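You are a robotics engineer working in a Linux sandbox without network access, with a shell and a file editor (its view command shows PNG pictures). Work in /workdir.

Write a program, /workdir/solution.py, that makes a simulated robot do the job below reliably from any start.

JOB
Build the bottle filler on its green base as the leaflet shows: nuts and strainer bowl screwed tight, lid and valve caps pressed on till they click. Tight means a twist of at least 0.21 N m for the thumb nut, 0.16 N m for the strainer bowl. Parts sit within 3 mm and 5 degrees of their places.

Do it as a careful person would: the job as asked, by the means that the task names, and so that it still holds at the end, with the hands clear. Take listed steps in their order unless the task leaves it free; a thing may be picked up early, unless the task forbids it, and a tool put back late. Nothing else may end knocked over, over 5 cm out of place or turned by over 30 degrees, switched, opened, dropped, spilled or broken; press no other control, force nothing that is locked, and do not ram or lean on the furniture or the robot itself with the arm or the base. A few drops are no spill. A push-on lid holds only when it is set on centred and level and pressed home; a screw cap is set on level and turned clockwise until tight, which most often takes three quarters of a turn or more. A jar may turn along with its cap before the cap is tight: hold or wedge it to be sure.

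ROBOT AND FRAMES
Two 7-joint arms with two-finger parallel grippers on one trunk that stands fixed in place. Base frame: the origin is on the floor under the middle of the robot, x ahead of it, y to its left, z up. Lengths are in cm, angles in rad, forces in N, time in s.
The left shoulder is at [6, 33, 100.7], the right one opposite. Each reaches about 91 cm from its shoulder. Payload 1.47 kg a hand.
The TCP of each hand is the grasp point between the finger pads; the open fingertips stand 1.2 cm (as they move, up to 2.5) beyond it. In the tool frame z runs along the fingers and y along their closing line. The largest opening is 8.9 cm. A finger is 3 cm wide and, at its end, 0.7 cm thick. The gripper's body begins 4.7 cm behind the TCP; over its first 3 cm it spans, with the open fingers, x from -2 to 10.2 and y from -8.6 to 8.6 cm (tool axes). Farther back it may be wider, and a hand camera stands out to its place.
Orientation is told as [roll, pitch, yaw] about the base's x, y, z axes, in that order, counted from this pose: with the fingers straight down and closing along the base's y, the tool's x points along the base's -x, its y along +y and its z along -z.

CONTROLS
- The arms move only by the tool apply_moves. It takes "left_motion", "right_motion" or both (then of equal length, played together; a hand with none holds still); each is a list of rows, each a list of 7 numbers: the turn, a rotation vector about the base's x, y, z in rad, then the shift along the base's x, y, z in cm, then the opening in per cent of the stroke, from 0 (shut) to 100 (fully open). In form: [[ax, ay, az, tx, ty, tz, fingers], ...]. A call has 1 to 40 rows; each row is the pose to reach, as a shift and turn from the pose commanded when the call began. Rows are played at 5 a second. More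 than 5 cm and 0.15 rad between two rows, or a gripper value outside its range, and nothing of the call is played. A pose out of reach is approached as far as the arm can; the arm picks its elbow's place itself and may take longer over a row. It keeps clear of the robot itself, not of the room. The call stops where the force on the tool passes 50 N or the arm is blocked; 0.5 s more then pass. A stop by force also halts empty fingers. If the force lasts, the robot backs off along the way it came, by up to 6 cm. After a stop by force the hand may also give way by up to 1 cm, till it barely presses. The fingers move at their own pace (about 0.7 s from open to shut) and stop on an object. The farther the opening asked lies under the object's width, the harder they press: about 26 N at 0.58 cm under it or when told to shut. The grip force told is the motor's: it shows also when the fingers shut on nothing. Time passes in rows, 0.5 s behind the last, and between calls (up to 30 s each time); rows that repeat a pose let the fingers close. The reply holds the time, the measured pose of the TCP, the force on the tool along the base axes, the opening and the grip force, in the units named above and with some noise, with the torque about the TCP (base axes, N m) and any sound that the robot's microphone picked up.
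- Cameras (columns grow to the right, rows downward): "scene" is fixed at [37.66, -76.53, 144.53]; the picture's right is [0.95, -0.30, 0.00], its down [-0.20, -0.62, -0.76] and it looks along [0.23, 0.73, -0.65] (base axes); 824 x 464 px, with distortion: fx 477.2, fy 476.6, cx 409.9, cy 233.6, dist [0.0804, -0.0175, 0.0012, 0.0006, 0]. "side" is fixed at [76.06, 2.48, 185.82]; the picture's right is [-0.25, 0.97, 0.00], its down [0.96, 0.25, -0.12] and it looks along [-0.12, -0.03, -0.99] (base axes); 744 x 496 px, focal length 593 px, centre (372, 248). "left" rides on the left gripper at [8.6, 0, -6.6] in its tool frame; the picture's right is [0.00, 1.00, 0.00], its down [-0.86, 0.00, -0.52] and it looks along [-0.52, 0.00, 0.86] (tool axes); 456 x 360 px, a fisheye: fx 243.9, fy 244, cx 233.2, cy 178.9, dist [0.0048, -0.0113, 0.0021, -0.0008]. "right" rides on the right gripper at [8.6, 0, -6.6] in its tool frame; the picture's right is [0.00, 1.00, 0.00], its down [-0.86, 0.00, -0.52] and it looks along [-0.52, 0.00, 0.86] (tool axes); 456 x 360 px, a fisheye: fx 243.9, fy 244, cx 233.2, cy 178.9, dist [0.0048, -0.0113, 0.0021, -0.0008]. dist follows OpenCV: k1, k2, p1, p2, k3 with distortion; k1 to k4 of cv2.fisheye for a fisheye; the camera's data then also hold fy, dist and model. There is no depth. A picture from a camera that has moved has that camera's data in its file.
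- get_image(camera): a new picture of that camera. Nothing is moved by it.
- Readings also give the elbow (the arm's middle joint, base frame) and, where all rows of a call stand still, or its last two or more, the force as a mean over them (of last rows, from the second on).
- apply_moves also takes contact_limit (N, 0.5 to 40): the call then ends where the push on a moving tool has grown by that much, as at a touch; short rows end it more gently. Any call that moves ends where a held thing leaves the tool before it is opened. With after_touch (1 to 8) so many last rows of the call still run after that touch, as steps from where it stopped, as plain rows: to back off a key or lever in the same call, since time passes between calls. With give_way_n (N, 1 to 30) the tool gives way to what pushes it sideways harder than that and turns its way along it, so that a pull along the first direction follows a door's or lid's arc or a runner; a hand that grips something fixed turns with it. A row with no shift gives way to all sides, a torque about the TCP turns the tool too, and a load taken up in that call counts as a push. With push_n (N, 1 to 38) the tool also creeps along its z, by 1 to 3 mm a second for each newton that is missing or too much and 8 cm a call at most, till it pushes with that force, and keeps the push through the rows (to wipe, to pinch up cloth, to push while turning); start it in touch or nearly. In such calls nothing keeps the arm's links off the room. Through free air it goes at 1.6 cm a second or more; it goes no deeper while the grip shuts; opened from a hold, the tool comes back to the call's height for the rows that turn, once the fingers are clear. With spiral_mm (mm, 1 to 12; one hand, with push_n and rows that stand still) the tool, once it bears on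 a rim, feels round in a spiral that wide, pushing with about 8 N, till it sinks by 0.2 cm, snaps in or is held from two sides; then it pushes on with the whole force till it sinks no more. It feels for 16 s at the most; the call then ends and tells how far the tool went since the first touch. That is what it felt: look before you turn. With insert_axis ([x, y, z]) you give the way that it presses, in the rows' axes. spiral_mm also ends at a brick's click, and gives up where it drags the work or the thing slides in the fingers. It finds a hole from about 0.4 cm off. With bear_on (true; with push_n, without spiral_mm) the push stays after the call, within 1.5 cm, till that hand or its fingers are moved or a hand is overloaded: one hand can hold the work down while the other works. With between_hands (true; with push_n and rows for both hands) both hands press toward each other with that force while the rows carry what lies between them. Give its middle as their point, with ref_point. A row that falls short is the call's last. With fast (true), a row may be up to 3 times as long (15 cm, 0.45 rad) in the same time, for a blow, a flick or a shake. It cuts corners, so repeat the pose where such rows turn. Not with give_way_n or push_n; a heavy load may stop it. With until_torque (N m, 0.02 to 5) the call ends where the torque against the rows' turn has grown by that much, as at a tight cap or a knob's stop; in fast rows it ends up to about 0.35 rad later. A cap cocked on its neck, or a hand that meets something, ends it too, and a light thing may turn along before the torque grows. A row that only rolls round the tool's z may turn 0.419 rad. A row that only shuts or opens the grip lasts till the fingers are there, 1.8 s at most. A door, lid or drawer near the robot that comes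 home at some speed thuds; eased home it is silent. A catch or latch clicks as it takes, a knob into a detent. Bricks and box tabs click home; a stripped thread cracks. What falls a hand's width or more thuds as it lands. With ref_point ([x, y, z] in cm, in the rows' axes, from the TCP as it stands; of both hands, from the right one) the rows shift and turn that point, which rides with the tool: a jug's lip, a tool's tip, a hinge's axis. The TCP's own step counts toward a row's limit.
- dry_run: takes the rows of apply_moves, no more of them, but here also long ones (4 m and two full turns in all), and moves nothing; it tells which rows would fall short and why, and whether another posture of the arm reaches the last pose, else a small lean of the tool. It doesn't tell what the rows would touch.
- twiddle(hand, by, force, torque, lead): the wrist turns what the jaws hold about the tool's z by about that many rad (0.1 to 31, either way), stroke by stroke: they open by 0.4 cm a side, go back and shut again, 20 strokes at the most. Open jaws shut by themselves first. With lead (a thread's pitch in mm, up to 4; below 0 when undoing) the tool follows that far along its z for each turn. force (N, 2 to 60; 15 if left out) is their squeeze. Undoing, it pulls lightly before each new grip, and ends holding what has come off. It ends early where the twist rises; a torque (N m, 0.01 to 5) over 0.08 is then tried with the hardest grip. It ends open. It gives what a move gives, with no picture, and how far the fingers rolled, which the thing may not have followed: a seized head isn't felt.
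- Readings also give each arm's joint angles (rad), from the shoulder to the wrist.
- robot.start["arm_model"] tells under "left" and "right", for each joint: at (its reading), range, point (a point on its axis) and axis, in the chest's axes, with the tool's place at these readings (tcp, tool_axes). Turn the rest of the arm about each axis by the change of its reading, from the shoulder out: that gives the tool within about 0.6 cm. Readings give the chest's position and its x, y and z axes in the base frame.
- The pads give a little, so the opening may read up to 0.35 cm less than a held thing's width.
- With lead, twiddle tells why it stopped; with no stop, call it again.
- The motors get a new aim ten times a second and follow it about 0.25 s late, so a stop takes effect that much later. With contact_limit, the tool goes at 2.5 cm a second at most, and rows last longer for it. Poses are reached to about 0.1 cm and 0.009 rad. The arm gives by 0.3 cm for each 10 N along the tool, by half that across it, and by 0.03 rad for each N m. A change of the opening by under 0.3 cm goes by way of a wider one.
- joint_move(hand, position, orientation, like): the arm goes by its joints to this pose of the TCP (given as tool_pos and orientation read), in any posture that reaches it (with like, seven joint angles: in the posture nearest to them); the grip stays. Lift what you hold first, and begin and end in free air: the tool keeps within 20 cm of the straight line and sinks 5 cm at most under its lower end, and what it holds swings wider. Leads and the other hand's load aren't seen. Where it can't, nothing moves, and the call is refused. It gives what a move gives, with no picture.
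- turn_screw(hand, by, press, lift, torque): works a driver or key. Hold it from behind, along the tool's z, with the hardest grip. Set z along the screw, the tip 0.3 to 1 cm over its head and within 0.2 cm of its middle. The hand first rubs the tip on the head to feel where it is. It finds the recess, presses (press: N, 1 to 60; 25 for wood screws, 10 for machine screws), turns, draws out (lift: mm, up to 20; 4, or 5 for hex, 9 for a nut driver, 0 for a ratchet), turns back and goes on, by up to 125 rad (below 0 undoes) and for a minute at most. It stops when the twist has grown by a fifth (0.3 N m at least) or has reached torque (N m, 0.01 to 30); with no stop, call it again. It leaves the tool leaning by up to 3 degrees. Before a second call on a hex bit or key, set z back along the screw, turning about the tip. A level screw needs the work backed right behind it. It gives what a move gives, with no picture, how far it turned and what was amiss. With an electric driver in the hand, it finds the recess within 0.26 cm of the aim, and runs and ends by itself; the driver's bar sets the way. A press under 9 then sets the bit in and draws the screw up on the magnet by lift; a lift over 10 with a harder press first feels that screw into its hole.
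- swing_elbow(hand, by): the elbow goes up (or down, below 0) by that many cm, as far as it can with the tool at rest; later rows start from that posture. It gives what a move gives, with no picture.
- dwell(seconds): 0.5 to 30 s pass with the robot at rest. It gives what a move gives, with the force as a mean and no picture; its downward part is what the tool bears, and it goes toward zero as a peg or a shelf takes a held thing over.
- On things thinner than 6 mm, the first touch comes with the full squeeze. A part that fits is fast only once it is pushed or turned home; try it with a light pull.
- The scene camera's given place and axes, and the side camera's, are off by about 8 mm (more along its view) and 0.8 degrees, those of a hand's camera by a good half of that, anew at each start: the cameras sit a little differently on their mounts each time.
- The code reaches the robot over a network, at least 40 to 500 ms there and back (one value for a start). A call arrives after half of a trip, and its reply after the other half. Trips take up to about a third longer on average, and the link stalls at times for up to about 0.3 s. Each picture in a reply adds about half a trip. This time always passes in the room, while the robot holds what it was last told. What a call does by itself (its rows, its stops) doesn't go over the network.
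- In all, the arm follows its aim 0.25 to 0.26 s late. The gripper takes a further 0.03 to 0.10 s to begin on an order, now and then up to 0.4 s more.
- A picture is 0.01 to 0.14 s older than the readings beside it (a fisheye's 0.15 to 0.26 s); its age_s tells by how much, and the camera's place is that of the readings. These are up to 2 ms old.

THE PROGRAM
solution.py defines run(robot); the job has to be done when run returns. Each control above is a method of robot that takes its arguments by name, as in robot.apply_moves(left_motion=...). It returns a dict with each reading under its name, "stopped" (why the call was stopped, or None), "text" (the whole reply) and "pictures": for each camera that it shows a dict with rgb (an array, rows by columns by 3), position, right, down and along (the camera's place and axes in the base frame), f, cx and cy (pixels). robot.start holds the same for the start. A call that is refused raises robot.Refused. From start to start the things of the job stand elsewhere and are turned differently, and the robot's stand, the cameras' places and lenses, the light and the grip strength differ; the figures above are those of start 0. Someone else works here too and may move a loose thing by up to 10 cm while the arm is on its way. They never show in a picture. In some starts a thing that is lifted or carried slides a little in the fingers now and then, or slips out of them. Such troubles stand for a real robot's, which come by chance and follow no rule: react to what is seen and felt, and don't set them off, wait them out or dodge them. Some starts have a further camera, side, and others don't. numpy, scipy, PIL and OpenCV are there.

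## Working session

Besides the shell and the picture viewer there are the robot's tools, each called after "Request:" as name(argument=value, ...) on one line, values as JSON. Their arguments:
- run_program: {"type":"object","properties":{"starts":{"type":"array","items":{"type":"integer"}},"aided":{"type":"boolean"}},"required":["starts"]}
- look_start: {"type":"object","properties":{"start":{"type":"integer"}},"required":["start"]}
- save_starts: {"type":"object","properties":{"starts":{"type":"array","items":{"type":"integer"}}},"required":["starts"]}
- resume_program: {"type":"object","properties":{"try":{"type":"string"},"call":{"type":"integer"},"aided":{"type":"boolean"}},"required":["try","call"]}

Start 0 reads:
time_s: 0.0
left_tool_pos: [43.92, 14.56, 104.45]
left_orientation: [0.001, 0.0, 0.0]
left_wrist_force: [-0.6, 0.8, -0.1]
left_torque: [0.0, 0.04, -0.01]
left_grip_width: 8.9
left_finger_force: 0.1
left_joint angles: [0.705, -0.199, -0.227, 2.025, -0.047, 1.311, -2.648]
left_elbow: [6.09, 34.42, 130.45]
right_tool_pos: [42.06, -19.34, 105.56]
right_orientation: [0.0, -0.002, 0.0]
right_wrist_force: [-0.3, -0.2, -0.7]
right_torque: [0.0, -0.01, 0.0]
right_grip_width: 8.89
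right_finger_force: 0.0
right_joint angles: [1.424, -0.529, -0.833, 2.093, -0.387, 1.433, -2.423]
right_elbow: [8.51, -45.54, 128.09]
chest position: [-0.01, 0.01, 100.7]
chest axes: [[1.0, 0.0004, 0.0], [-0.0004, 1.0, 0.0], [0.0, 0.0, 1.0]]
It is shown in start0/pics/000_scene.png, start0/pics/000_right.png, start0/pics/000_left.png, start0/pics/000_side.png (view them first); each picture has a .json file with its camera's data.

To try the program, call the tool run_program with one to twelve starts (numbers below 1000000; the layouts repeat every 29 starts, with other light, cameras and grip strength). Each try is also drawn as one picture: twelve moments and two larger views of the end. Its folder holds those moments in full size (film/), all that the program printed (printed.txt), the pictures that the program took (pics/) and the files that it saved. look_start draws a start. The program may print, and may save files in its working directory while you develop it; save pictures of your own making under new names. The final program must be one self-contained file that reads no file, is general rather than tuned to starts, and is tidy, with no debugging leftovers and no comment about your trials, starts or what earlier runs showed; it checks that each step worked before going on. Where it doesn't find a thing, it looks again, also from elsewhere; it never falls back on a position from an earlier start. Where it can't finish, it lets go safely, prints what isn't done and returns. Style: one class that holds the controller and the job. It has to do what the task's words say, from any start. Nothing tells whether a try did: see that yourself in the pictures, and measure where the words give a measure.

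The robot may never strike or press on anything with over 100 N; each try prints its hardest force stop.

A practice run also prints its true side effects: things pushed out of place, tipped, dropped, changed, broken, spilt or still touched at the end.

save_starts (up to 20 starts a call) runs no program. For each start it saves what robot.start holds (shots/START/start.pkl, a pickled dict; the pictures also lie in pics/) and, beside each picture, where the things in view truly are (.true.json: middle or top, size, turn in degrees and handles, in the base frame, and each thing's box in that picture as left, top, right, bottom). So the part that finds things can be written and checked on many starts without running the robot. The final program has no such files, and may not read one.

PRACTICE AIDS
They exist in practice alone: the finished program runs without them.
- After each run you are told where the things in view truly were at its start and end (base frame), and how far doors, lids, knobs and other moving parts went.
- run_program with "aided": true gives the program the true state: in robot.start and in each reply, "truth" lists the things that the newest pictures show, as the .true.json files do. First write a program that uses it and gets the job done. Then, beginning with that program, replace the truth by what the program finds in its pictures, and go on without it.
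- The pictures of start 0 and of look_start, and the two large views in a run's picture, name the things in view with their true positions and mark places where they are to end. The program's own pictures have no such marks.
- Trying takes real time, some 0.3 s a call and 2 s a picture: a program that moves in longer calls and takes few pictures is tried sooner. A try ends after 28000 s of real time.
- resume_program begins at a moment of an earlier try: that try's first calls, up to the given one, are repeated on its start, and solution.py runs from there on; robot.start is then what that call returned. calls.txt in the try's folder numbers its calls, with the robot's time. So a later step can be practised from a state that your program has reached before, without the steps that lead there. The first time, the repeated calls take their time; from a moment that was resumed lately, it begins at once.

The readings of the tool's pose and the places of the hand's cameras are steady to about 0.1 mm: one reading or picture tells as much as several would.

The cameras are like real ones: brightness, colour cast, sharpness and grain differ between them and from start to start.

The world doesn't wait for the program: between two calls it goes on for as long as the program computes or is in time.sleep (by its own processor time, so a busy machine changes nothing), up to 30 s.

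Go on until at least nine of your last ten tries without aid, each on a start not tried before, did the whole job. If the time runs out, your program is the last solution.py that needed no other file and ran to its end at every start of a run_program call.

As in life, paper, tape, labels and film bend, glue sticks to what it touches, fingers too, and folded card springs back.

```bash
cd /workdir; ls -laR . | head -50; cat start0/pics/*.json | head -150; nproc; free -g; python3 -c "import cv2, scipy, numpy; print(cv2.__version__, scipy.__version__, numpy.__version__)"
```

```text
.:
total 16
drwxr-xr-x  4 agent agent 4096 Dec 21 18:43 .
drwxr-xr-x 22 root  root  4096 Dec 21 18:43 ..
drwxr-xr-x  2 agent agent 4096 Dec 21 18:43 pics
drwxr-xr-x  3 agent agent 4096 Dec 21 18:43 start0

./pics:
total 8
drwxr-xr-x 2 agent agent 4096 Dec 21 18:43 .
drwxr-xr-x 4 agent agent 4096 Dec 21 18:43 ..

./start0:
total 12
drwxr-xr-x 3 agent agent 4096 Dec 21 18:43 .
drwxr-xr-x 4 agent agent 4096 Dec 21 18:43 ..
drwxr-xr-x 2 agent agent 4096 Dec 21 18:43 pics

./start0/pics:
total 1476
drwxr-xr-x 2 agent agent   4096 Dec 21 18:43 .
drwxr-xr-x 3 agent agent   4096 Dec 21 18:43 ..
-rw-r--r-- 1 agent agent    268 Jan  1  1970 000_left.json
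-rw-r--r-- 1 agent agent 225153 Jan  1  1970 000_left.png
-rw-r--r-- 1 agent agent    270 Jan  1  1970 000_right.json
-rw-r--r-- 1 agent agent 224914 Jan  1  1970 000_right.png
-rw-r--r-- 1 agent agent    274 Jan  1  1970 000_scene.json
-rw-r--r-- 1 agent agent 475588 Jan  1  1970 000_scene.png
-rw-r--r-- 1 agent agent    195 Jan  1  1970 000_side.json
-rw-r--r-- 1 agent agent 555469 Jan  1  1970 000_side.png
{"position": [35.21, 14.57, 111.0], "right": [-0.0008, 1.0, 0.0008], "down": [0.8561, 0.0003, 0.5168], "along": [0.5168, 0.001, -0.8561], "f": 243.9, "cx": 233.2, "cy": 178.9, "fy": 244.0, "dist": [0.0048, -0.0113, 0.0021, -0.0008], "model": "fisheye", "age_s": 0.252}{"position": [33.38, -19.3, 112.18], "right": [-0.0005, 1.0, 0.0005], "down": [0.8555, 0.0001, 0.5177], "along": [0.5177, 0.0008, -0.8555], "f": 243.9, "cx": 233.2, "cy": 178.9, "fy": 244.0, "dist": [0.0048, -0.0113, 0.0021, -0.0008], "model": "fisheye", "age_s": 0.216}{"position": [37.66, -76.53, 144.53], "right": [0.9532, -0.3023, 0.0], "down": [-0.1953, -0.6158, -0.7633], "along": [0.2307, 0.7276, -0.646], "f": 477.2, "cx": 409.9, "cy": 233.6, "fy": 476.6, "dist": [0.0804, -0.0175, 0.0012, 0.0006, 0], "model": "radial", "age_s": 0.104}{"position": [76.06, 2.48, 185.82], "right": [-0.2493, 0.9684, 0.0], "down": [0.9616, 0.2475, -0.1188], "along": [-0.1151, -0.0296, -0.9929], "f": 592.7, "cx": 372.0, "cy": 248.0, "age_s": 0.048}2
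               total        used        free      shared  buff/cache   available
Mem:               3           0           3           0           0           3
Swap:              0           0           0
4.12.0 1.16.1 2.3.5
```

View /workdir/start0/pics/000_scene.png

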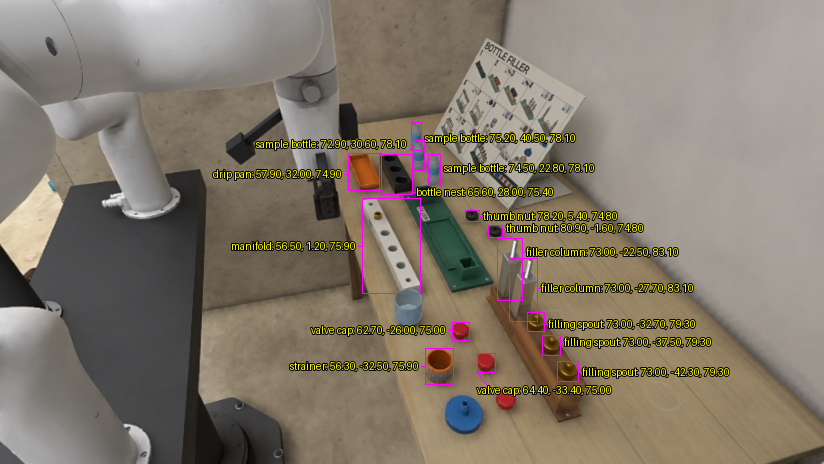

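View /workdir/start0/pics/000_right.png

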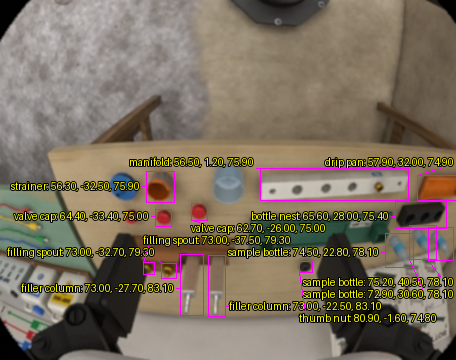

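View /workdir/start0/pics/000_left.png

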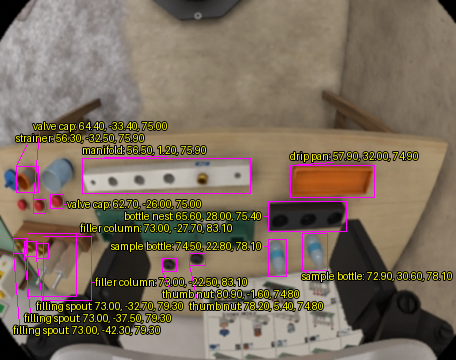

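View /workdir/start0/pics/000_side.png

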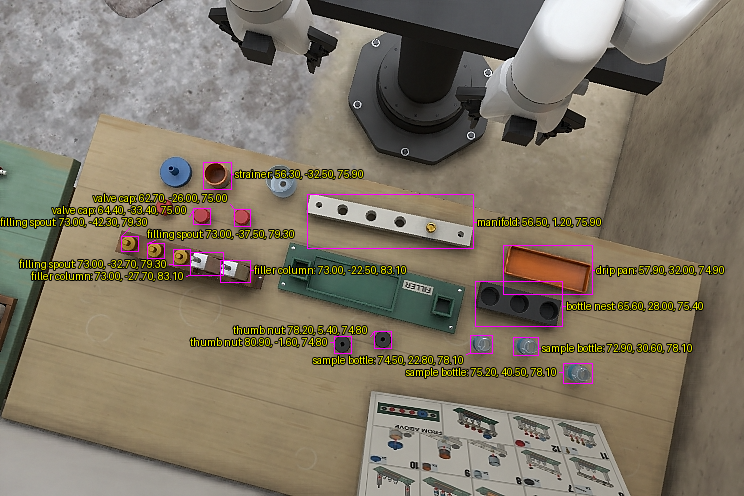

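Request:
save_starts(starts=[0,1,2,3,4,5,6,7,8,9,10,11,12,13,14,15,16,17,18,19])

```text
shots/0: start.pkl, pics/000_scene.true.json, pics/000_right.true.json, pics/000_left.true.json, pics/000_side.true.json
shots/1: start.pkl, pics/000_scene.true.json, pics/000_right.true.json, pics/000_left.true.json, pics/000_side.true.json
shots/2: start.pkl, pics/000_scene.true.json, pics/000_right.true.json, pics/000_left.true.json, pics/000_side.true.json
shots/3: start.pkl, pics/000_scene.true.json, pics/000_right.true.json, pics/000_left.true.json, pics/000_side.true.json
shots/4: start.pkl, pics/000_scene.true.json, pics/000_right.true.json, pics/000_left.true.json, pics/000_side.true.json
shots/5: start.pkl, pics/000_scene.true.json, pics/000_right.true.json, pics/000_left.true.json, pics/000_side.true.json
shots/6: start.pkl, pics/000_scene.true.json, pics/000_right.true.json, pics/000_left.true.json, pics/000_side.true.json
shots/7: start.pkl, pics/000_scene.true.json, pics/000_right.true.json, pics/000_left.true.json, pics/000_side.true.json
shots/8: start.pkl, pics/000_scene.true.json, pics/000_right.true.json, pics/000_left.true.json, pics/000_side.true.json
shots/9: start.pkl, pics/000_scene.true.json, pics/000_right.true.json, pics/000_left.true.json, pics/000_side.true.json
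shots/10: start.pkl, pics/000_scene.true.json, pics/000_right.true.json, pics/000_left.true.json, pics/000_side.true.json
shots/11: start.pkl, pics/000_scene.true.json, pics/000_right.true.json, pics/000_left.true.json, pics/000_side.true.json
shots/12: start.pkl, pics/000_scene.true.json, pics/000_right.true.json, pics/000_left.true.json, pics/000_side.true.json
shots/13: start.pkl, pics/000_scene.true.json, pics/000_right.true.json, pics/000_left.true.json, pics/000_side.true.json
shots/14: start.pkl, pics/000_scene.true.json, pics/000_right.true.json, pics/000_left.true.json, pics/000_side.true.json
shots/15: start.pkl, pics/000_scene.true.json, pics/000_right.true.json, pics/000_left.true.json, pics/000_side.true.json
shots/16: start.pkl, pics/000_scene.true.json, pics/000_right.true.json, pics/000_left.true.json, pics/000_side.true.json
shots/17: start.pkl, pics/000_scene.true.json, pics/000_right.true.json, pics/000_left.true.json, pics/000_side.true.json
shots/18: start.pkl, pics/000_scene.true.json, pics/000_right.true.json, pics/000_left.true.json, pics/000_side.true.json
shots/19: start.pkl, pics/000_scene.true.json, pics/000_right.true.json, pics/000_left.true.json, pics/000_side.true.json
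```

Request:
look_start(start=1)

```text
time_s: 0.0
left_tool_pos: [44.23, 13.57, 101.04]
left_orientation: [0.0, 0.0, 0.0]
left_wrist_force: [-0.5, 0.6, 0.5]
left_torque: [-0.01, -0.03, 0.0]
left_grip_width: 8.88
left_finger_force: 0.1
left_joint angles: [0.703, -0.164, -0.216, 2.089, -0.037, 1.213, -2.639]
left_elbow: [7.07, 33.67, 130.32]
right_tool_pos: [34.91, -60.7, 106.92]
right_orientation: [0.0, 0.0, 0.0]
right_wrist_force: [-0.4, -0.3, 0.0]
right_torque: [0.01, 0.01, 0.02]
right_grip_width: 8.87
right_finger_force: 0.1
right_joint angles: [-0.929, -0.269, 0.141, 2.023, 0.038, 1.386, 2.342]
right_elbow: [4.5, -30.17, 130.2]
chest position: [0.02, 0.01, 100.69]
chest axes: [[1.0, 0.0004, 0.0], [-0.0004, 1.0, 0.0], [0.0, 0.0, 1.0]]
pictures: runs/002_start1/pics/000_scene.png, runs/002_start1/pics/000_right.png, runs/002_start1/pics/000_left.png, runs/002_start1/pics/000_side.png
```

```bash
cd /workdir; cat shots/0/pics/000_side.true.json; echo; python3 -c "
import pickle
d=pickle.load(open('shots/0/start.pkl','rb'))
for k,v in d.items():
    if k=='pictures':
        for c,p in v.items(): print(c,{a:(b if a!='rgb' else b.shape) for a,b in p.items()})
    else: print(k,v)
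"
```

```text
{"time_s": 0.0, "things": [{"name": "drip pan", "centre": [57.9, 32.0, 74.9], "size": [15.6, 5.6, 1.8], "yaw": -90.0, "tilt": 0, "foot_top_z": [74.0, 75.8], "box": [503, 245, 592, 294]}, {"name": "bottle nest", "centre": [65.6, 28.0, 75.4], "size": [14.8, 4.8, 2.8], "yaw": -89.0, "tilt": 0, "foot_top_z": [74.0, 76.8], "box": [475, 281, 562, 326]}, {"name": "sample bottle", "centre": [75.2, 40.5, 78.1], "size": [3.0, 3.0, 8.2], "yaw": -56.0, "tilt": 0, "foot_top_z": [74.0, 82.2], "box": [563, 363, 592, 383]}, {"name": "sample bottle", "centre": [72.9, 30.6, 78.1], "size": [3.0, 3.0, 8.2], "yaw": -89.0, "tilt": 0, "foot_top_z": [74.0, 82.2], "box": [513, 337, 538, 355]}, {"name": "sample bottle", "centre": [74.5, 22.8, 78.1], "size": [3.0, 3.0, 8.2], "yaw": -90.0, "tilt": 0, "foot_top_z": [74.0, 82.2], "box": [470, 335, 492, 353]}, {"name": "filler column", "centre": [73.0, -22.5, 83.1], "size": [2.5, 2.5, 17.0], "yaw": -90.0, "tilt": 0, "foot_top_z": [74.6, 91.6], "box": [220, 260, 250, 282]}, {"name": "filler column", "centre": [73.0, -27.7, 83.1], "size": [2.5, 2.5, 17.0], "yaw": -90.0, "tilt": 0, "foot_top_z": [74.6, 91.6], "box": [190, 252, 223, 275]}, {"name": "manifold", "centre": [56.5, 1.2, 75.9], "size": [31.0, 3.6, 3.8], "yaw": -87.0, "tilt": 0, "foot_top_z": [74.0, 77.8], "box": [307, 194, 473, 248]}, {"name": "filling spout", "centre": [73.0, -32.7, 79.3], "size": [2.6, 2.6, 8.6], "yaw": -90.0, "tilt": 0, "foot_top_z": [75.0, 83.6], "box": [173, 249, 190, 265]}, {"name": "filling spout", "centre": [73.0, -37.5, 79.3], "size": [2.6, 2.6, 8.6], "yaw": -90.0, "tilt": 0, "foot_top_z": [75.0, 83.6], "box": [147, 243, 164, 258]}, {"name": "filling spout", "centre": [73.0, -42.3, 79.3], "size": [2.6, 2.6, 8.6], "yaw": -90.0, "tilt": 0, "foot_top_z": [75.0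, 83.6], "box": [121, 236, 138, 251]}, {"name": "strainer", "centre": [56.3, -32.5, 75.9], "size": [4.4, 4.4, 3.8], "yaw": -75.0, "tilt": 0, "foot_top_z": [74.0, 77.8], "box": [203, 162, 231, 189]}, {"name": "thumb nut", "centre": [80.9, -1.6, 74.8], "size": [3.1, 3.1, 1.7], "yaw": -95.0, "tilt": 0, "foot_top_z": [74.0, 75.7], "box": [334, 336, 351, 353]}, {"name": "thumb nut", "centre": [78.2, 5.4, 74.8], "size": [3.1, 3.1, 1.7], "yaw": -98.0, "tilt": 0, "foot_top_z": [74.0, 75.7], "box": [374, 331, 391, 348]}, {"name": "valve cap", "centre": [62.7, -26.0, 75.0], "size": [3.0, 3.0, 2.0], "yaw": -90.0, "tilt": 0, "foot_top_z": [74.0, 76.0], "box": [234, 209, 250, 226]}, {"name": "valve cap", "centre": [64.4, -33.4, 75.0], "size": [3.0, 3.0, 2.0], "yaw": -93.0, "tilt": 0, "foot_top_z": [74.0, 76.0], "box": [193, 208, 210, 224]}]}
stopped None
text time_s: 0.0
left_tool_pos: [43.92, 14.56, 104.45]
left_orientation: [0.001, 0.0, 0.0]
left_wrist_force: [-0.6, 0.8, -0.1]
left_torque: [0.0, 0.04, -0.01]
left_grip_width: 8.9
left_finger_force: 0.1
left_joint angles: [0.705, -0.199, -0.227, 2.025, -0.047, 1.311, -2.648]
left_elbow: [6.09, 34.42, 130.45]
right_tool_pos: [42.06, -19.34, 105.56]
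right_orientation: [0.0, -0.002, 0.0]
right_wrist_force: [-0.3, -0.2, -0.7]
right_torque: [0.0, -0.01, 0.0]
right_grip_width: 8.89
right_finger_force: 0.0
right_joint angles: [1.424, -0.529, -0.833, 2.093, -0.387, 1.433, -2.423]
right_elbow: [8.51, -45.54, 128.09]
chest position: [-0.01, 0.01, 100.7]
chest axes: [[1.0, 0.0004, 0.0], [-0.0004, 1.0, 0.0], [0.0, 0.0, 1.0]]
time_s 0.0
left_tool_pos [43.92, 14.56, 104.45]
left_orientation [0.001, 0.0, 0.0]
left_wrist_force [-0.6, 0.8, -0.1]
left_torque [0.0, 0.04, -0.01]
left_grip_width 8.9
left_finger_force 0.1
left_joint angles [0.705, -0.199, -0.227, 2.025, -0.047, 1.311, -2.648]
left_elbow [6.09, 34.42, 130.45]
right_tool_pos [42.06, -19.34, 105.56]
right_orientation [0.0, -0.002, 0.0]
right_wrist_force [-0.3, -0.2, -0.7]
right_torque [0.0, -0.01, 0.0]
right_grip_width 8.89
right_finger_force 0.0
right_joint angles [1.424, -0.529, -0.833, 2.093, -0.387, 1.433, -2.423]
right_elbow [8.51, -45.54, 128.09]
chest position [-0.01, 0.01, 100.7]
chest axes [[1.0, 0.0004, 0.0], [-0.0004, 1.0, 0.0], [0.0, 0.0, 1.0]]
scene {'position': array([ 37.66, -76.53, 144.53]), 'right': array([ 0.9532, -0.3023,  0.    ]), 'down': array([-0.1953, -0.6158, -0.7633]), 'along': array([ 0.2307,  0.7276, -0.646 ]), 'f': 477.2, 'cx': 409.9, 'cy': 233.6, 'fy': 476.6, 'dist': array([ 0.0804, -0.0175,  0.0012,  0.0006,  0.    ]), 'model': 'radial', 'age_s': 0.104, 'rgb': (464, 824, 3)}
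right {'position': array([ 33.38, -19.3 , 112.18]), 'right': array([-5.e-04,  1.e+00,  5.e-04]), 'down': array([8.555e-01, 1.000e-04, 5.177e-01]), 'along': array([ 5.177e-01,  8.000e-04, -8.555e-01]), 'f': 243.9, 'cx': 233.2, 'cy': 178.9, 'fy': 244.0, 'dist': array([ 0.0048, -0.0113,  0.0021, -0.0008]), 'model': 'fisheye', 'age_s': 0.216, 'rgb': (360, 456, 3)}
left {'position': array([ 35.21,  14.57, 111.  ]), 'right': array([-8.e-04,  1.e+00,  8.e-04]), 'down': array([8.561e-01, 3.000e-04, 5.168e-01]), 'along': array([ 0.5168,  0.001 , -0.8561]), 'f': 243.9, 'cx': 233.2, 'cy': 178.9, 'fy': 244.0, 'dist': array([ 0.0048, -0.0113,  0.0021, -0.0008]), 'model': 'fisheye', 'age_s': 0.252, 'rgb': (360, 456, 3)}
side {'position': array([ 76.06,   2.48, 185.82]), 'right': array([-0.2493,  0.9684,  0.    ]), 'down': array([ 0.9616,  0.2475, -0.1188]), 'along': array([-0.1151, -0.0296, -0.9929]), 'f': 592.7, 'cx': 372.0, 'cy': 248.0, 'age_s': 0.048, 'rgb': (496, 744, 3)}
arm_model {'left': {'at': [0.70441, -0.19967, -0.22777, 2.02493, -0.04625, 1.31144, -2.64836], 'range': [[-3.05433, 3.05433], [-2.02458, 2.05949], [-3.05433, 3.05433], [-0.05236, 3.15905], [-3.05433, 3.05433], [-1.65806, 3.10669], [-3.05433, 3.05433]], 'point': [[6.0, 33.0, 0.0], [6.0, 33.0, 0.0], [1.57, 36.76, 28.72], [6.16, 34.42, 29.73], [37.24, 18.13, 28.43], [37.24, 18.13, 28.43], [43.94, 14.53, 18.73]], 'axis': [[0.0, 0.0, -1.0], [0.6476, 0.762, 0.0], [0.1511, -0.1284, -0.9801], [0.4623, 0.8856, -0.0448], [-0.8515, 0.4574, 0.2564], [0.4732, 0.8809, 0.0], [0.0, 0.0, 1.0]], 'slides': [False, False, False, False, False, False, False], 'tcp': [43.94, 14.53, 3.75], 'tool_axes': [[-1.0, -0.0003, 0.0], [-0.0003, 1.0, 0.0], [0.0, 0.0, -1.0]]}, 'right': {'at': [1.42367, -0.52831, -0.83287, 2.0923, -0.38676, 1.43379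, -2.42182], 'range': [[-3.05433, 3.05433], [-2.02458, 2.05949], [-3.05433, 3.05433], [-0.05236, 3.15905], [-3.05433, 3.05433], [-1.65806, 3.10669], [-3.05433, 3.05433]], 'point': [[6.0, -33.0, 0.0], [6.0, -33.0, 0.0], [3.84, -47.61, 25.3], [8.12, -45.16, 27.08], [36.31, -24.36, 29.54], [36.31, -24.36, 29.54], [42.03, -19.35, 19.84]], 'axis': [[0.0, 0.0, 1.0], [-0.9892, 0.1466, 0.0], [-0.0739, -0.4987, 0.8636], [-0.5719, 0.7306, 0.373], [0.7452, 0.6528, -0.1361], [-0.659, 0.7521, -0.0009], [0.0009, -0.0003, -1.0]], 'slides': [False, False, False, False, False, False, False], 'tcp': [42.04, -19.35, 4.86], 'tool_axes': [[-1.0, 0.0002, -0.0009], [0.0002, 1.0, -0.0003], [0.0009, -0.0003, -1.0]]}}
```

View /workdir/runs/002_start1/pics/000_scene.png

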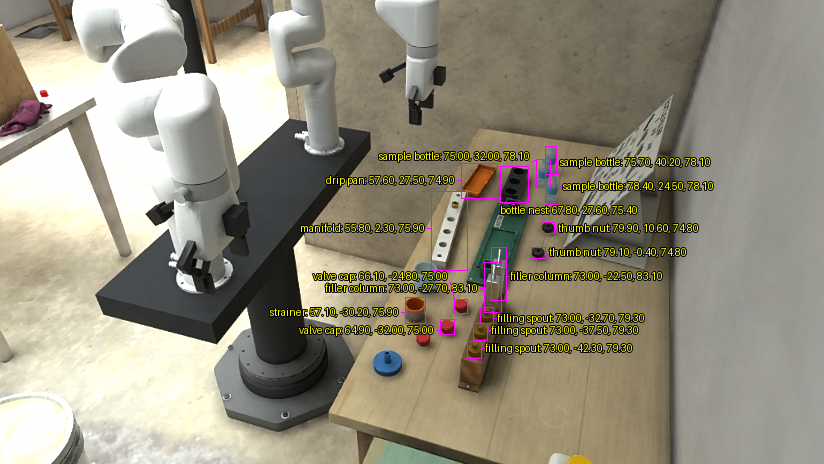

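View /workdir/runs/002_start1/pics/000_side.png

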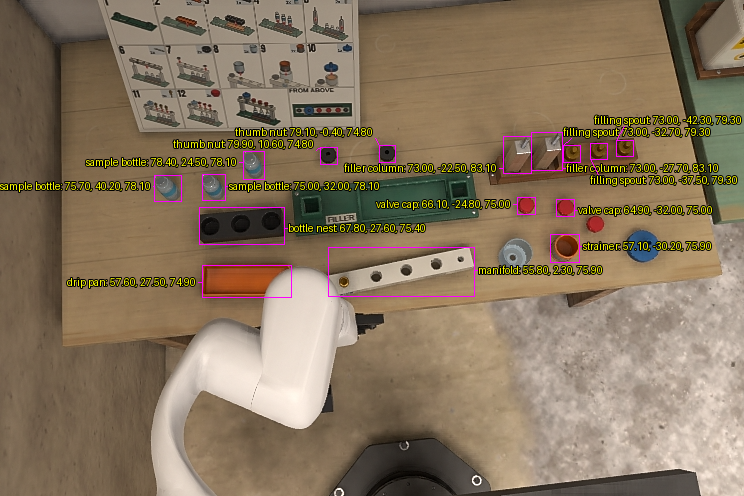

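```bash
cd /workdir; cat > /tmp/a.py <<'E'
import json,glob,pickle,collections,numpy as np
for s in range(20):
    d=pickle.load(open(f'shots/{s}/start.pkl','rb'))
    th={}
    for f in glob.glob(f'shots/{s}/pics/*.true.json'):
        for t in json.load(open(f))['things']:
            th[(t['name'],tuple(t.get('centre',t.get('top',[]))))]=t
    print(s,list(d['pictures']),d['left_tool_pos'],d['right_tool_pos'],d['chest position'],d['pictures']['scene']['position'])
    print('   ',' | '.join(f"{k[0][:9]} {k[1][0]},{k[1][1]},{k[1][2]},{t.get('yaw')}" for k,t in sorted(th.items())))
E
python3 /tmp/a.py
```

```text
0 ['scene', 'right', 'left', 'side'] [43.92, 14.56, 104.45] [42.06, -19.34, 105.56] [-0.01, 0.01, 100.7] [ 37.66 -76.53 144.53]
    bottle ne 65.6,28.0,75.4,-89.0 | drip pan 57.9,32.0,74.9,-90.0 | filler co 73.0,-27.7,83.1,-90.0 | filler co 73.0,-22.5,83.1,-90.0 | filling s 73.0,-42.3,79.3,-90.0 | filling s 73.0,-37.5,79.3,-90.0 | filling s 73.0,-32.7,79.3,-90.0 | manifold 56.5,1.2,75.9,-87.0 | sample bo 72.9,30.6,78.1,-89.0 | sample bo 74.5,22.8,78.1,-90.0 | sample bo 75.2,40.5,78.1,-56.0 | strainer 56.3,-32.5,75.9,-75.0 | thumb nut 78.2,5.4,74.8,-98.0 | thumb nut 80.9,-1.6,74.8,-95.0 | valve cap 62.7,-26.0,75.0,-90.0 | valve cap 64.4,-33.4,75.0,-93.0
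1 ['scene', 'right', 'left', 'side'] [44.23, 13.57, 101.04] [34.91, -60.7, 106.92] [0.02, 0.01, 100.69] [  86.96 -120.46  170.07]
    bottle ne 67.8,27.6,75.4,-91.0 | drip pan 57.6,27.5,74.9,-96.0 | filler co 73.0,-27.7,83.1,-90.0 | filler co 73.0,-22.5,83.1,-90.0 | filling s 73.0,-42.3,79.3,-90.0 | filling s 73.0,-37.5,79.3,-90.0 | filling s 73.0,-32.7,79.3,-90.0 | manifold 55.8,2.3,75.9,-85.0 | sample bo 75.0,32.0,78.1,-121.0 | sample bo 75.7,40.2,78.1,-110.0 | sample bo 78.4,24.5,78.1,-97.0 | strainer 57.1,-30.2,75.9,-82.0 | thumb nut 79.1,-0.4,74.8,-112.0 | thumb nut 79.9,10.6,74.8,-108.0 | valve cap 64.9,-32.0,75.0,-84.0 | valve cap 66.1,-24.8,75.0,-103.0
2 ['scene', 'right', 'left', 'side'] [41.42, 20.6, 103.82] [40.63, -22.15, 108.36] [0.01, 0.0, 100.72] [ 31.28 -81.71 139.57]
    bottle ne 65.4,31.6,75.4,-97.0 | drip pan 56.9,32.2,74.9,-87.0 | filler co 73.0,-27.7,83.1,-90.0 | filler co 73.0,-22.5,83.1,-90.0 | filling s 73.0,-42.3,79.3,-90.0 | filling s 73.0,-37.5,79.3,-90.0 | filling s 73.0,-32.7,79.3,-90.0 | manifold 55.4,4.0,75.9,-93.0 | sample bo 73.2,42.8,78.1,-93.0 | sample bo 75.1,22.9,78.1,-91.0 | sample bo 77.9,30.3,78.1,-61.0 | strainer 58.9,-31.4,75.9,-113.0 | thumb nut 82.4,15.1,74.8,-122.0 | thumb nut 83.1,-1.6,74.8,-77.0 | valve cap 63.8,-20.4,75.0,-82.0 | valve cap 67.0,-28.8,75.0,-83.0
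3 ['scene', 'right', 'left', 'side'] [40.91, 21.65, 106.07] [44.16, -13.83, 99.39] [-0.0, 0.03, 100.7] [  90.16 -111.42  161.14]
    bottle ne 66.1,31.0,75.4,-88.0 | drip pan 56.6,33.3,74.9,-90.0 | filler co 73.0,-27.7,83.1,-90.0 | filler co 73.0,-22.5,83.1,-90.0 | filling s 73.0,-42.3,79.3,-90.0 | filling s 73.0,-37.5,79.3,-90.0 | filling s 73.0,-32.7,79.3,-90.0 | manifold 56.0,-1.2,75.9,-85.0 | sample bo 71.2,42.9,78.1,-98.0 | sample bo 73.3,21.6,78.1,-77.0 | sample bo 76.7,31.8,78.1,-59.0 | strainer 59.4,-31.7,75.9,-78.0 | thumb nut 78.5,13.5,74.8,-107.0 | thumb nut 85.0,1.0,74.8,-61.0 | valve cap 66.1,-23.1,75.0,-70.0 | valve cap 78.7,-17.6,75.0,-129.0
4 ['scene', 'right', 'left', 'side'] [44.13, 13.96, 104.52] [58.51, -31.05, 100.84] [0.0, -0.02, 100.69] [ 94.02 -64.15 164.15]
    bottle ne 65.6,33.0,75.4,-85.0 | drip pan 56.6,33.3,74.9,-95.0 | filler co 73.0,-27.7,83.1,-90.0 | filler co 73.0,-22.5,83.1,-90.0 | filling s 73.0,-42.3,79.3,-90.0 | filling s 73.0,-37.5,79.3,-90.0 | filling s 73.0,-32.7,79.3,-90.0 | manifold 57.7,-2.7,75.9,-85.0 | sample bo 73.4,37.7,78.1,-123.0 | sample bo 73.6,22.9,78.1,-96.0 | sample bo 78.8,23.7,78.1,-103.0 | strainer 55.8,-33.0,75.9,-91.0 | thumb nut 79.1,-9.7,74.8,-122.0 | thumb nut 79.7,15.0,74.8,-89.0 | valve cap 65.4,-25.2,75.0,-100.0 | valve cap 65.8,-32.1,75.0,-73.0
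5 ['scene', 'right', 'left', 'side'] [48.18, 23.09, 99.88] [40.73, -21.96, 103.95] [-0.0, 0.0, 100.7] [  5.36 -52.03 201.58]
    bottle ne 66.4,33.3,75.4,-91.0 | drip pan 58.2,31.4,74.9,-89.0 | filler co 73.0,-27.7,83.1,-90.0 | filler co 73.0,-22.5,83.1,-90.0 | filling s 73.0,-42.3,79.3,-90.0 | filling s 73.0,-37.5,79.3,-90.0 | filling s 73.0,-32.7,79.3,-90.0 | manifold 56.0,2.6,75.9,-81.0 | sample bo 72.6,36.7,78.1,-93.0 | sample bo 72.8,29.4,78.1,-109.0 | sample bo 74.0,21.2,78.1,-106.0 | strainer 56.7,-28.6,75.9,-95.0 | thumb nut 78.8,-3.5,74.8,-59.0 | thumb nut 85.2,6.9,74.8,-88.0 | valve cap 64.6,-31.2,75.0,-73.0 | valve cap 66.7,-23.6,75.0,-119.0
6 ['scene', 'right', 'left', 'side'] [41.52, 20.44, 101.44] [35.54, -60.05, 103.81] [-0.02, -0.0, 100.7] [ 36.45 -91.91 148.65]
    bottle ne 66.1,31.0,75.4,-82.0 | drip pan 56.4,28.6,74.9,-89.0 | filler co 73.0,-27.7,83.1,-90.0 | filler co 73.0,-22.5,83.1,-90.0 | filling s 73.0,-42.3,79.3,-90.0 | filling s 73.0,-37.5,79.3,-90.0 | filling s 73.0,-32.7,79.3,-90.0 | manifold 59.2,-0.9,75.9,-86.0 | sample bo 75.4,26.9,78.1,-93.0 | sample bo 78.5,38.2,78.1,-90.0 | sample bo 80.0,29.3,78.1,-87.0 | strainer 56.7,-33.1,75.9,-84.0 | thumb nut 78.5,2.3,74.8,-84.0 | thumb nut 79.7,17.5,74.8,-68.0 | valve cap 66.0,-23.7,75.0,-103.0 | valve cap 66.5,-32.9,75.0,-96.0
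7 ['scene', 'right', 'left', 'side'] [43.76, 15.01, 99.14] [35.62, -59.99, 107.47] [-0.0, -0.01, 100.7] [ 94.2  -97.78 193.02]
    bottle ne 67.5,28.2,75.4,-87.0 | drip pan 55.2,32.0,74.9,-90.0 | filler co 73.0,-27.7,83.1,-90.0 | filler co 73.0,-22.5,83.1,-90.0 | filling s 73.0,-42.3,79.3,-90.0 | filling s 73.0,-37.5,79.3,-90.0 | filling s 73.0,-32.7,79.3,-90.0 | manifold 58.5,2.8,75.9,-87.0 | sample bo 73.9,28.8,78.1,-95.0 | sample bo 79.4,24.7,78.1,-76.0 | sample bo 80.1,36.4,78.1,-128.0 | strainer 56.6,-25.6,75.9,-90.0 | thumb nut 81.4,15.2,74.8,-72.0 | thumb nut 83.5,-3.3,74.8,-85.0 | valve cap 65.4,-27.5,75.0,-114.0 | valve cap 67.9,-19.5,75.0,-90.0
8 ['scene', 'right', 'left', 'side'] [27.86, 52.6, 100.45] [42.28, -18.85, 104.55] [0.0, 0.0, 100.71] [ 32.56 -74.77 151.22]
    bottle ne 65.5,31.5,75.4,-89.0 | drip pan 56.1,31.4,74.9,-97.0 | filler co 73.0,-27.7,83.1,-90.0 | filler co 73.0,-22.5,83.1,-90.0 | filling s 73.0,-42.3,79.3,-90.0 | filling s 73.0,-37.5,79.3,-90.0 | filling s 73.0,-32.7,79.3,-90.0 | manifold 58.6,2.3,75.9,-90.0 | sample bo 71.8,34.2,78.1,-67.0 | sample bo 72.8,25.2,78.1,-113.0 | sample bo 77.3,38.4,78.1,-103.0 | strainer 57.3,-32.9,75.9,-68.0 | thumb nut 78.0,1.0,74.8,-72.0 | thumb nut 82.8,9.2,74.8,-115.0 | valve cap 64.0,-19.8,75.0,-106.0 | valve cap 65.4,-28.7,75.0,-116.0
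9 ['scene', 'right', 'left', 'side'] [27.32, 53.2, 108.12] [35.56, -60.07, 104.37] [0.02, -0.01, 100.7] [ 72.87 -83.25 167.12]
    bottle ne 67.6,36.0,75.4,-92.0 | drip pan 58.0,26.5,74.9,-96.0 | filler co 73.0,-27.7,83.1,-90.0 | filler co 73.0,-22.5,83.1,-90.0 | filling s 73.0,-42.3,79.3,-90.0 | filling s 73.0,-37.5,79.3,-90.0 | filling s 73.0,-32.7,79.3,-90.0 | manifold 54.0,0.8,75.9,-88.0 | sample bo 68.4,23.3,78.1,-99.0 | sample bo 75.5,25.3,78.1,-99.0 | sample bo 82.6,27.3,78.1,-79.0 | strainer 55.8,-31.8,75.9,-78.0 | thumb nut 78.8,16.2,74.8,-124.0 | thumb nut 85.3,0.2,74.8,-103.0 | valve cap 62.3,-20.1,75.0,-88.0 | valve cap 64.9,-26.7,75.0,-68.0
10 ['scene', 'right', 'left', 'side'] [41.22, 21.06, 108.55] [43.32, -16.32, 105.95] [-0.01, 0.0, 100.71] [ 29.56 -78.22 148.35]
    bottle ne 66.0,33.9,75.4,-101.0 | drip pan 54.9,32.7,74.9,-84.0 | filler co 73.0,-27.7,83.1,-90.0 | filler co 73.0,-22.5,83.1,-90.0 | filling s 73.0,-42.3,79.3,-90.0 | filling s 73.0,-37.5,79.3,-90.0 | filling s 73.0,-32.7,79.3,-90.0 | manifold 58.9,-2.8,75.9,-77.0 | sample bo 73.0,42.7,78.1,-95.0 | sample bo 73.3,34.4,78.1,-98.0 | sample bo 73.4,24.2,78.1,-96.0 | strainer 58.9,-32.5,75.9,-85.0 | thumb nut 80.7,-1.1,74.8,-103.0 | thumb nut 83.0,13.0,74.8,-94.0 | valve cap 65.7,-21.8,75.0,-111.0 | valve cap 66.7,-31.1,75.0,-101.0
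11 ['scene', 'right', 'left', 'side'] [37.01, 12.8, 108.24] [35.78, -59.79, 107.82] [-0.0, 0.0, 100.71] [ 32.01 -73.98 168.31]
    bottle ne 66.3,29.1,75.4,-101.0 | drip pan 56.9,32.1,74.9,-84.0 | filler co 73.0,-27.7,83.1,-90.0 | filler co 73.0,-22.5,83.1,-90.0 | filling s 73.0,-42.3,79.3,-90.0 | filling s 73.0,-37.5,79.3,-90.0 | filling s 73.0,-32.7,79.3,-90.0 | manifold 57.3,3.4,75.9,-90.0 | sample bo 76.0,28.6,78.1,-127.0 | sample bo 76.0,34.1,78.1,-98.0 | sample bo 78.9,40.1,78.1,-123.0 | strainer 58.2,-31.2,75.9,-107.0 | thumb nut 78.4,12.1,74.8,-85.0 | thumb nut 83.0,1.5,74.8,-88.0 | valve cap 64.3,-19.1,75.0,-94.0 | valve cap 67.0,-27.5,75.0,-67.0
12 ['scene', 'right', 'left', 'side'] [43.64, 15.36, 105.87] [34.94, -60.7, 101.74] [-0.0, 0.0, 100.69] [ 27.25 -70.77 169.38]
    bottle ne 66.3,35.2,75.4,-94.0 | drip pan 55.9,35.9,74.9,-81.0 | filler co 73.0,-27.7,83.1,-90.0 | filler co 73.0,-22.5,83.1,-90.0 | filling s 73.0,-42.3,79.3,-90.0 | filling s 73.0,-37.5,79.3,-90.0 | filling s 73.0,-32.7,79.3,-90.0 | manifold 57.2,4.9,75.9,-95.0 | sample bo 66.8,24.2,78.1,-102.0 | sample bo 76.6,24.0,78.1,-108.0 | sample bo 79.5,33.6,78.1,-120.0 | strainer 57.7,-26.7,75.9,-55.0 | thumb nut 78.8,4.6,74.8,-80.0 | thumb nut 87.3,7.3,74.8,-116.0 | valve cap 65.7,-31.2,75.0,-102.0 | valve cap 66.1,-23.2,75.0,-91.0
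13 ['scene', 'right', 'left', 'side'] [37.32, 11.86, 109.46] [56.31, -26.49, 100.41] [-0.01, -0.01, 100.69] [ 29.33  46.23 171.68]
    bottle ne 65.4,31.8,75.4,-99.0 | drip pan 55.5,30.4,74.9,-90.0 | filler co 73.0,-27.7,83.1,-90.0 | filler co 73.0,-22.5,83.1,-90.0 | filling s 73.0,-42.3,79.3,-90.0 | filling s 73.0,-37.5,79.3,-90.0 | filling s 73.0,-32.7,79.3,-90.0 | manifold 58.2,0.7,75.9,-93.0 | sample bo 73.7,26.4,78.1,-102.0 | sample bo 78.5,41.4,78.1,-79.0 | sample bo 81.1,24.1,78.1,-113.0 | strainer 58.8,-33.2,75.9,-99.0 | thumb nut 78.6,10.9,74.8,-64.0 | thumb nut 83.1,-2.7,74.8,-58.0 | valve cap 65.0,-32.0,75.0,-103.0 | valve cap 65.7,-25.7,75.0,-73.0
14 ['scene', 'right', 'left', 'side'] [41.65, 20.12, 109.11] [46.89, -26.09, 100.33] [0.01, 0.01, 100.71] [ 13.79 -73.21 196.37]
    bottle ne 65.6,35.0,75.4,-89.0 | drip pan 56.1,35.2,74.9,-87.0 | filler co 73.0,-27.7,83.1,-90.0 | filler co 73.0,-22.5,83.1,-90.0 | filling s 73.0,-42.3,79.3,-90.0 | filling s 73.0,-37.5,79.3,-90.0 | filling s 73.0,-32.7,79.3,-90.0 | manifold 58.1,4.0,75.9,-97.0 | sample bo 66.2,23.7,78.1,-103.0 | sample bo 74.9,38.5,78.1,-101.0 | sample bo 77.5,25.3,78.1,-95.0 | strainer 53.9,-31.3,75.9,-87.0 | thumb nut 80.4,9.4,74.8,-88.0 | thumb nut 82.8,-1.5,74.8,-107.0 | valve cap 57.4,-16.0,75.0,-89.0 | valve cap 62.3,-27.2,75.0,-84.0
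15 ['scene', 'right', 'left', 'side'] [42.26, 18.91, 103.64] [35.05, -60.58, 110.07] [-0.0, 0.0, 100.69] [  82.32 -102.12  192.07]
    bottle ne 67.1,31.7,75.4,-88.0 | drip pan 57.2,23.8,74.9,-74.0 | filler co 73.0,-27.7,83.1,-90.0 | filler co 73.0,-22.5,83.1,-90.0 | filling s 73.0,-42.3,79.3,-90.0 | filling s 73.0,-37.5,79.3,-90.0 | filling s 73.0,-32.7,79.3,-90.0 | manifold 56.9,-1.9,75.9,-82.0 | sample bo 76.3,22.4,78.1,-84.0 | sample bo 78.6,27.7,78.1,-126.0 | sample bo 78.6,41.1,78.1,-83.0 | strainer 56.8,-32.5,75.9,-75.0 | thumb nut 79.0,16.3,74.8,-74.0 | thumb nut 80.1,-3.0,74.8,-91.0 | valve cap 62.9,-28.7,75.0,-83.0 | valve cap 64.2,-23.4,75.0,-117.0
16 ['scene', 'right', 'left', 'side'] [43.08, 16.93, 104.13] [35.29, -60.36, 107.38] [-0.01, -0.02, 100.7] [ 26.67 -69.18 171.84]
    bottle ne 65.1,33.5,75.4,-86.0 | drip pan 56.0,33.6,74.9,-89.0 | filler co 73.0,-27.7,83.1,-90.0 | filler co 73.0,-22.5,83.1,-90.0 | filling s 73.0,-42.3,79.3,-90.0 | filling s 73.0,-37.5,79.3,-90.0 | filling s 73.0,-32.7,79.3,-90.0 | manifold 56.6,3.7,75.9,-98.0 | sample bo 72.1,24.5,78.1,-118.0 | sample bo 78.1,39.9,78.1,-74.0 | sample bo 81.0,22.0,78.1,-59.0 | strainer 55.7,-28.1,75.9,-90.0 | thumb nut 82.2,-0.9,74.8,-61.0 | thumb nut 86.5,8.7,74.8,-71.0 | valve cap 61.9,-31.9,75.0,-71.0 | valve cap 67.6,-22.3,75.0,-82.0
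17 ['scene', 'right', 'left', 'side'] [48.45, 21.12, 99.88] [34.97, -60.66, 107.97] [-0.02, -0.01, 100.7] [ 36.51 -96.97 145.23]
    bottle ne 65.4,34.6,75.4,-92.0 | drip pan 54.8,31.3,74.9,-89.0 | filler co 73.0,-27.7,83.1,-90.0 | filler co 73.0,-22.5,83.1,-90.0 | filling s 73.0,-42.3,79.3,-90.0 | filling s 73.0,-37.5,79.3,-90.0 | filling s 73.0,-32.7,79.3,-90.0 | manifold 55.4,5.8,75.9,-85.0 | sample bo 74.0,36.8,78.1,-111.0 | sample bo 74.2,23.8,78.1,-69.0 | sample bo 81.5,21.3,78.1,-69.0 | strainer 54.3,-31.8,75.9,-99.0 | thumb nut 80.5,-0.4,74.8,-90.0 | thumb nut 81.1,14.3,74.8,-73.0 | valve cap 60.8,-32.8,75.0,-110.0 | valve cap 65.4,-22.4,75.0,-83.0
18 ['scene', 'right', 'left', 'side'] [42.49, 18.36, 106.22] [37.14, -12.39, 107.82] [-0.01, 0.0, 100.71] [ 14.91 -71.56 144.82]
    bottle ne 66.7,30.3,75.4,-96.0 | drip pan 57.8,33.9,74.9,-100.0 | filler co 73.0,-27.7,83.1,-90.0 | filler co 73.0,-22.5,83.1,-90.0 | filling s 73.0,-42.3,79.3,-90.0 | filling s 73.0,-37.5,79.3,-90.0 | filling s 73.0,-32.7,79.3,-90.0 | manifold 58.7,4.8,75.9,-83.0 | sample bo 70.9,42.6,78.1,-75.0 | sample bo 74.2,22.0,78.1,-105.0 | sample bo 79.8,30.0,78.1,-97.0 | strainer 56.8,-30.1,75.9,-81.0 | thumb nut 80.1,10.8,74.8,-104.0 | thumb nut 81.1,4.4,74.8,-88.0 | valve cap 63.5,-23.1,75.0,-76.0 | valve cap 65.4,-31.5,75.0,-115.0
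19 ['scene', 'right', 'left', 'side'] [42.82, 17.54, 99.77] [44.7, -67.17, 102.09] [0.01, 0.0, 100.71] [ 30.76 -71.21 174.07]
    bottle ne 65.7,31.7,75.4,-87.0 | drip pan 56.1,35.9,74.9,-95.0 | filler co 73.0,-27.7,83.1,-90.0 | filler co 73.0,-22.5,83.1,-90.0 | filling s 73.0,-42.3,79.3,-90.0 | filling s 73.0,-37.5,79.3,-90.0 | filling s 73.0,-32.7,79.3,-90.0 | manifold 55.8,4.3,75.9,-89.0 | sample bo 72.6,30.7,78.1,-97.0 | sample bo 73.3,25.4,78.1,-82.0 | sample bo 79.7,30.0,78.1,-70.0 | strainer 56.7,-29.9,75.9,-87.0 | thumb nut 77.0,18.2,74.8,-80.0 | thumb nut 80.9,10.5,74.8,-84.0 | valve cap 63.4,-28.8,75.0,-87.0 | valve cap 66.1,-22.0,75.0,-115.0
```

Request:
save_starts(starts=[20,21,22,23,24,25,26,27,28])

```text
shots/20: start.pkl, pics/000_scene.true.json, pics/000_right.true.json, pics/000_left.true.json, pics/000_side.true.json
shots/21: start.pkl, pics/000_scene.true.json, pics/000_right.true.json, pics/000_left.true.json, pics/000_side.true.json
shots/22: start.pkl, pics/000_scene.true.json, pics/000_right.true.json, pics/000_left.true.json, pics/000_side.true.json
shots/23: start.pkl, pics/000_scene.true.json, pics/000_right.true.json, pics/000_left.true.json, pics/000_side.true.json
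shots/24: start.pkl, pics/000_scene.true.json, pics/000_right.true.json, pics/000_left.true.json, pics/000_side.true.json
shots/25: start.pkl, pics/000_scene.true.json, pics/000_right.true.json, pics/000_left.true.json, pics/000_side.true.json
shots/26: start.pkl, pics/000_scene.true.json, pics/000_right.true.json, pics/000_left.true.json, pics/000_side.true.json
shots/27: start.pkl, pics/000_scene.true.json, pics/000_right.true.json, pics/000_left.true.json, pics/000_side.true.json
shots/28: start.pkl, pics/000_scene.true.json, pics/000_right.true.json, pics/000_left.true.json, pics/000_side.true.json
```

```bash
cd /workdir; mkdir -p v; cat > /tmp/a.py <<'E'
import pickle,numpy as np,cv2
ims=[]
for s in range(29):
    d=pickle.load(open(f'shots/{s}/start.pkl','rb'))
    print(s,{c:(p['rgb'].shape[:2],round(p['f']),p.get('model')) for c,p in d['pictures'].items()})
    ims.append(d['pictures'].get('side',d['pictures']['scene'])['rgb'][:,:,::-1])
for k in range(2):
    I=[cv2.resize(i,(744,496)) for i in ims[k*6+2:k*6+8]]
    cv2.imwrite(f'v/side{k}.png',np.vstack([np.hstack(I[i*2:i*2+2]) for i in range(3)]))
E
python3 /tmp/a.py; ls shots/0/pics
```

```text
0 {'scene': ((464, 824), 477, 'radial'), 'right': ((360, 456), 244, 'fisheye'), 'left': ((360, 456), 244, 'fisheye'), 'side': ((496, 744), 593, None)}
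1 {'scene': ((464, 824), 614, 'radial'), 'right': ((360, 456), 244, 'fisheye'), 'left': ((360, 456), 244, 'fisheye'), 'side': ((496, 744), 660, None)}
2 {'scene': ((464, 824), 525, 'radial'), 'right': ((360, 456), 244, 'fisheye'), 'left': ((360, 456), 244, 'fisheye'), 'side': ((496, 744), 628, None)}
3 {'scene': ((464, 824), 614, 'radial'), 'right': ((360, 456), 244, 'fisheye'), 'left': ((360, 456), 244, 'fisheye'), 'side': ((496, 744), 600, None)}
4 {'scene': ((464, 824), 446, 'radial'), 'right': ((360, 456), 244, 'fisheye'), 'left': ((360, 456), 244, 'fisheye'), 'side': ((496, 744), 681, None)}
5 {'scene': ((464, 824), 614, 'radial'), 'right': ((360, 456), 244, 'fisheye'), 'left': ((360, 456), 244, 'fisheye'), 'side': ((496, 744), 434, None)}
6 {'scene': ((464, 824), 538, 'radial'), 'right': ((360, 456), 244, 'fisheye'), 'left': ((360, 456), 244, 'fisheye'), 'side': ((496, 744), 661, None)}
7 {'scene': ((464, 824), 614, 'radial'), 'right': ((360, 456), 244, 'fisheye'), 'left': ((360, 456), 244, 'fisheye'), 'side': ((496, 744), 681, None)}
8 {'scene': ((464, 824), 486, 'radial'), 'right': ((360, 456), 244, 'fisheye'), 'left': ((360, 456), 244, 'fisheye'), 'side': ((496, 744), 621, None)}
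9 {'scene': ((464, 824), 544, 'radial'), 'right': ((360, 456), 244, 'fisheye'), 'left': ((360, 456), 244, 'fisheye'), 'side': ((496, 744), 681, None)}
10 {'scene': ((464, 824), 483, 'radial'), 'right': ((360, 456), 244, 'fisheye'), 'left': ((360, 456), 244, 'fisheye'), 'side': ((496, 744), 499, None)}
11 {'scene': ((464, 824), 478, 'radial'), 'right': ((360, 456), 244, 'fisheye'), 'left': ((360, 456), 244, 'fisheye'), 'side': ((496, 744), 441, None)}
12 {'scene': ((464, 824), 536, 'radial'), 'right': ((360, 456), 244, 'fisheye'), 'left': ((360, 456), 244, 'fisheye'), 'side': ((496, 744), 473, None)}
13 {'scene': ((464, 824), 420, 'radial'), 'right': ((360, 456), 244, 'fisheye'), 'left': ((360, 456), 244, 'fisheye'), 'side': ((496, 744), 429, None)}
14 {'scene': ((464, 824), 614, 'radial'), 'right': ((360, 456), 244, 'fisheye'), 'left': ((360, 456), 244, 'fisheye'), 'side': ((496, 744), 654, None)}
15 {'scene': ((464, 824), 614, 'radial'), 'right': ((360, 456), 244, 'fisheye'), 'left': ((360, 456), 244, 'fisheye'), 'side': ((496, 744), 681, None)}
16 {'scene': ((464, 824), 476, 'radial'), 'right': ((360, 456), 244, 'fisheye'), 'left': ((360, 456), 244, 'fisheye'), 'side': ((496, 744), 625, None)}
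17 {'scene': ((464, 824), 609, 'radial'), 'right': ((360, 456), 244, 'fisheye'), 'left': ((360, 456), 244, 'fisheye'), 'side': ((496, 744), 681, None)}
18 {'scene': ((464, 824), 555, 'radial'), 'right': ((360, 456), 244, 'fisheye'), 'left': ((360, 456), 244, 'fisheye'), 'side': ((496, 744), 681, None)}
19 {'scene': ((464, 824), 502, 'radial'), 'right': ((360, 456), 244, 'fisheye'), 'left': ((360, 456), 244, 'fisheye'), 'side': ((496, 744), 530, None)}
20 {'scene': ((464, 824), 569, 'radial'), 'right': ((360, 456), 244, 'fisheye'), 'left': ((360, 456), 244, 'fisheye'), 'side': ((496, 744), 681, None)}
21 {'scene': ((464, 824), 579, 'radial'), 'right': ((360, 456), 244, 'fisheye'), 'left': ((360, 456), 244, 'fisheye'), 'side': ((496, 744), 681, None)}
22 {'scene': ((464, 824), 508, 'radial'), 'right': ((360, 456), 244, 'fisheye'), 'left': ((360, 456), 244, 'fisheye'), 'side': ((496, 744), 671, None)}
23 {'scene': ((464, 824), 558, 'radial'), 'right': ((360, 456), 244, 'fisheye'), 'left': ((360, 456), 244, 'fisheye'), 'side': ((496, 744), 548, None)}
24 {'scene': ((464, 824), 485, 'radial'), 'right': ((360, 456), 244, 'fisheye'), 'left': ((360, 456), 244, 'fisheye'), 'side': ((496, 744), 636, None)}
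25 {'scene': ((464, 824), 614, 'radial'), 'right': ((360, 456), 244, 'fisheye'), 'left': ((360, 456), 244, 'fisheye'), 'side': ((496, 744), 575, None)}
26 {'scene': ((464, 824), 595, 'radial'), 'right': ((360, 456), 244, 'fisheye'), 'left': ((360, 456), 244, 'fisheye'), 'side': ((496, 744), 544, None)}
27 {'scene': ((464, 824), 614, 'radial'), 'right': ((360, 456), 244, 'fisheye'), 'left': ((360, 456), 244, 'fisheye'), 'side': ((496, 744), 670, None)}
28 {'scene': ((464, 824), 528, 'radial'), 'right': ((360, 456), 244, 'fisheye'), 'left': ((360, 456), 244, 'fisheye'), 'side': ((496, 744), 681, None)}
000_left.json
000_left.png
000_left.true.json
000_right.json
000_right.png
000_right.true.json
000_scene.json
000_scene.png
000_scene.true.json
000_side.json
000_side.png
000_side.true.json
```

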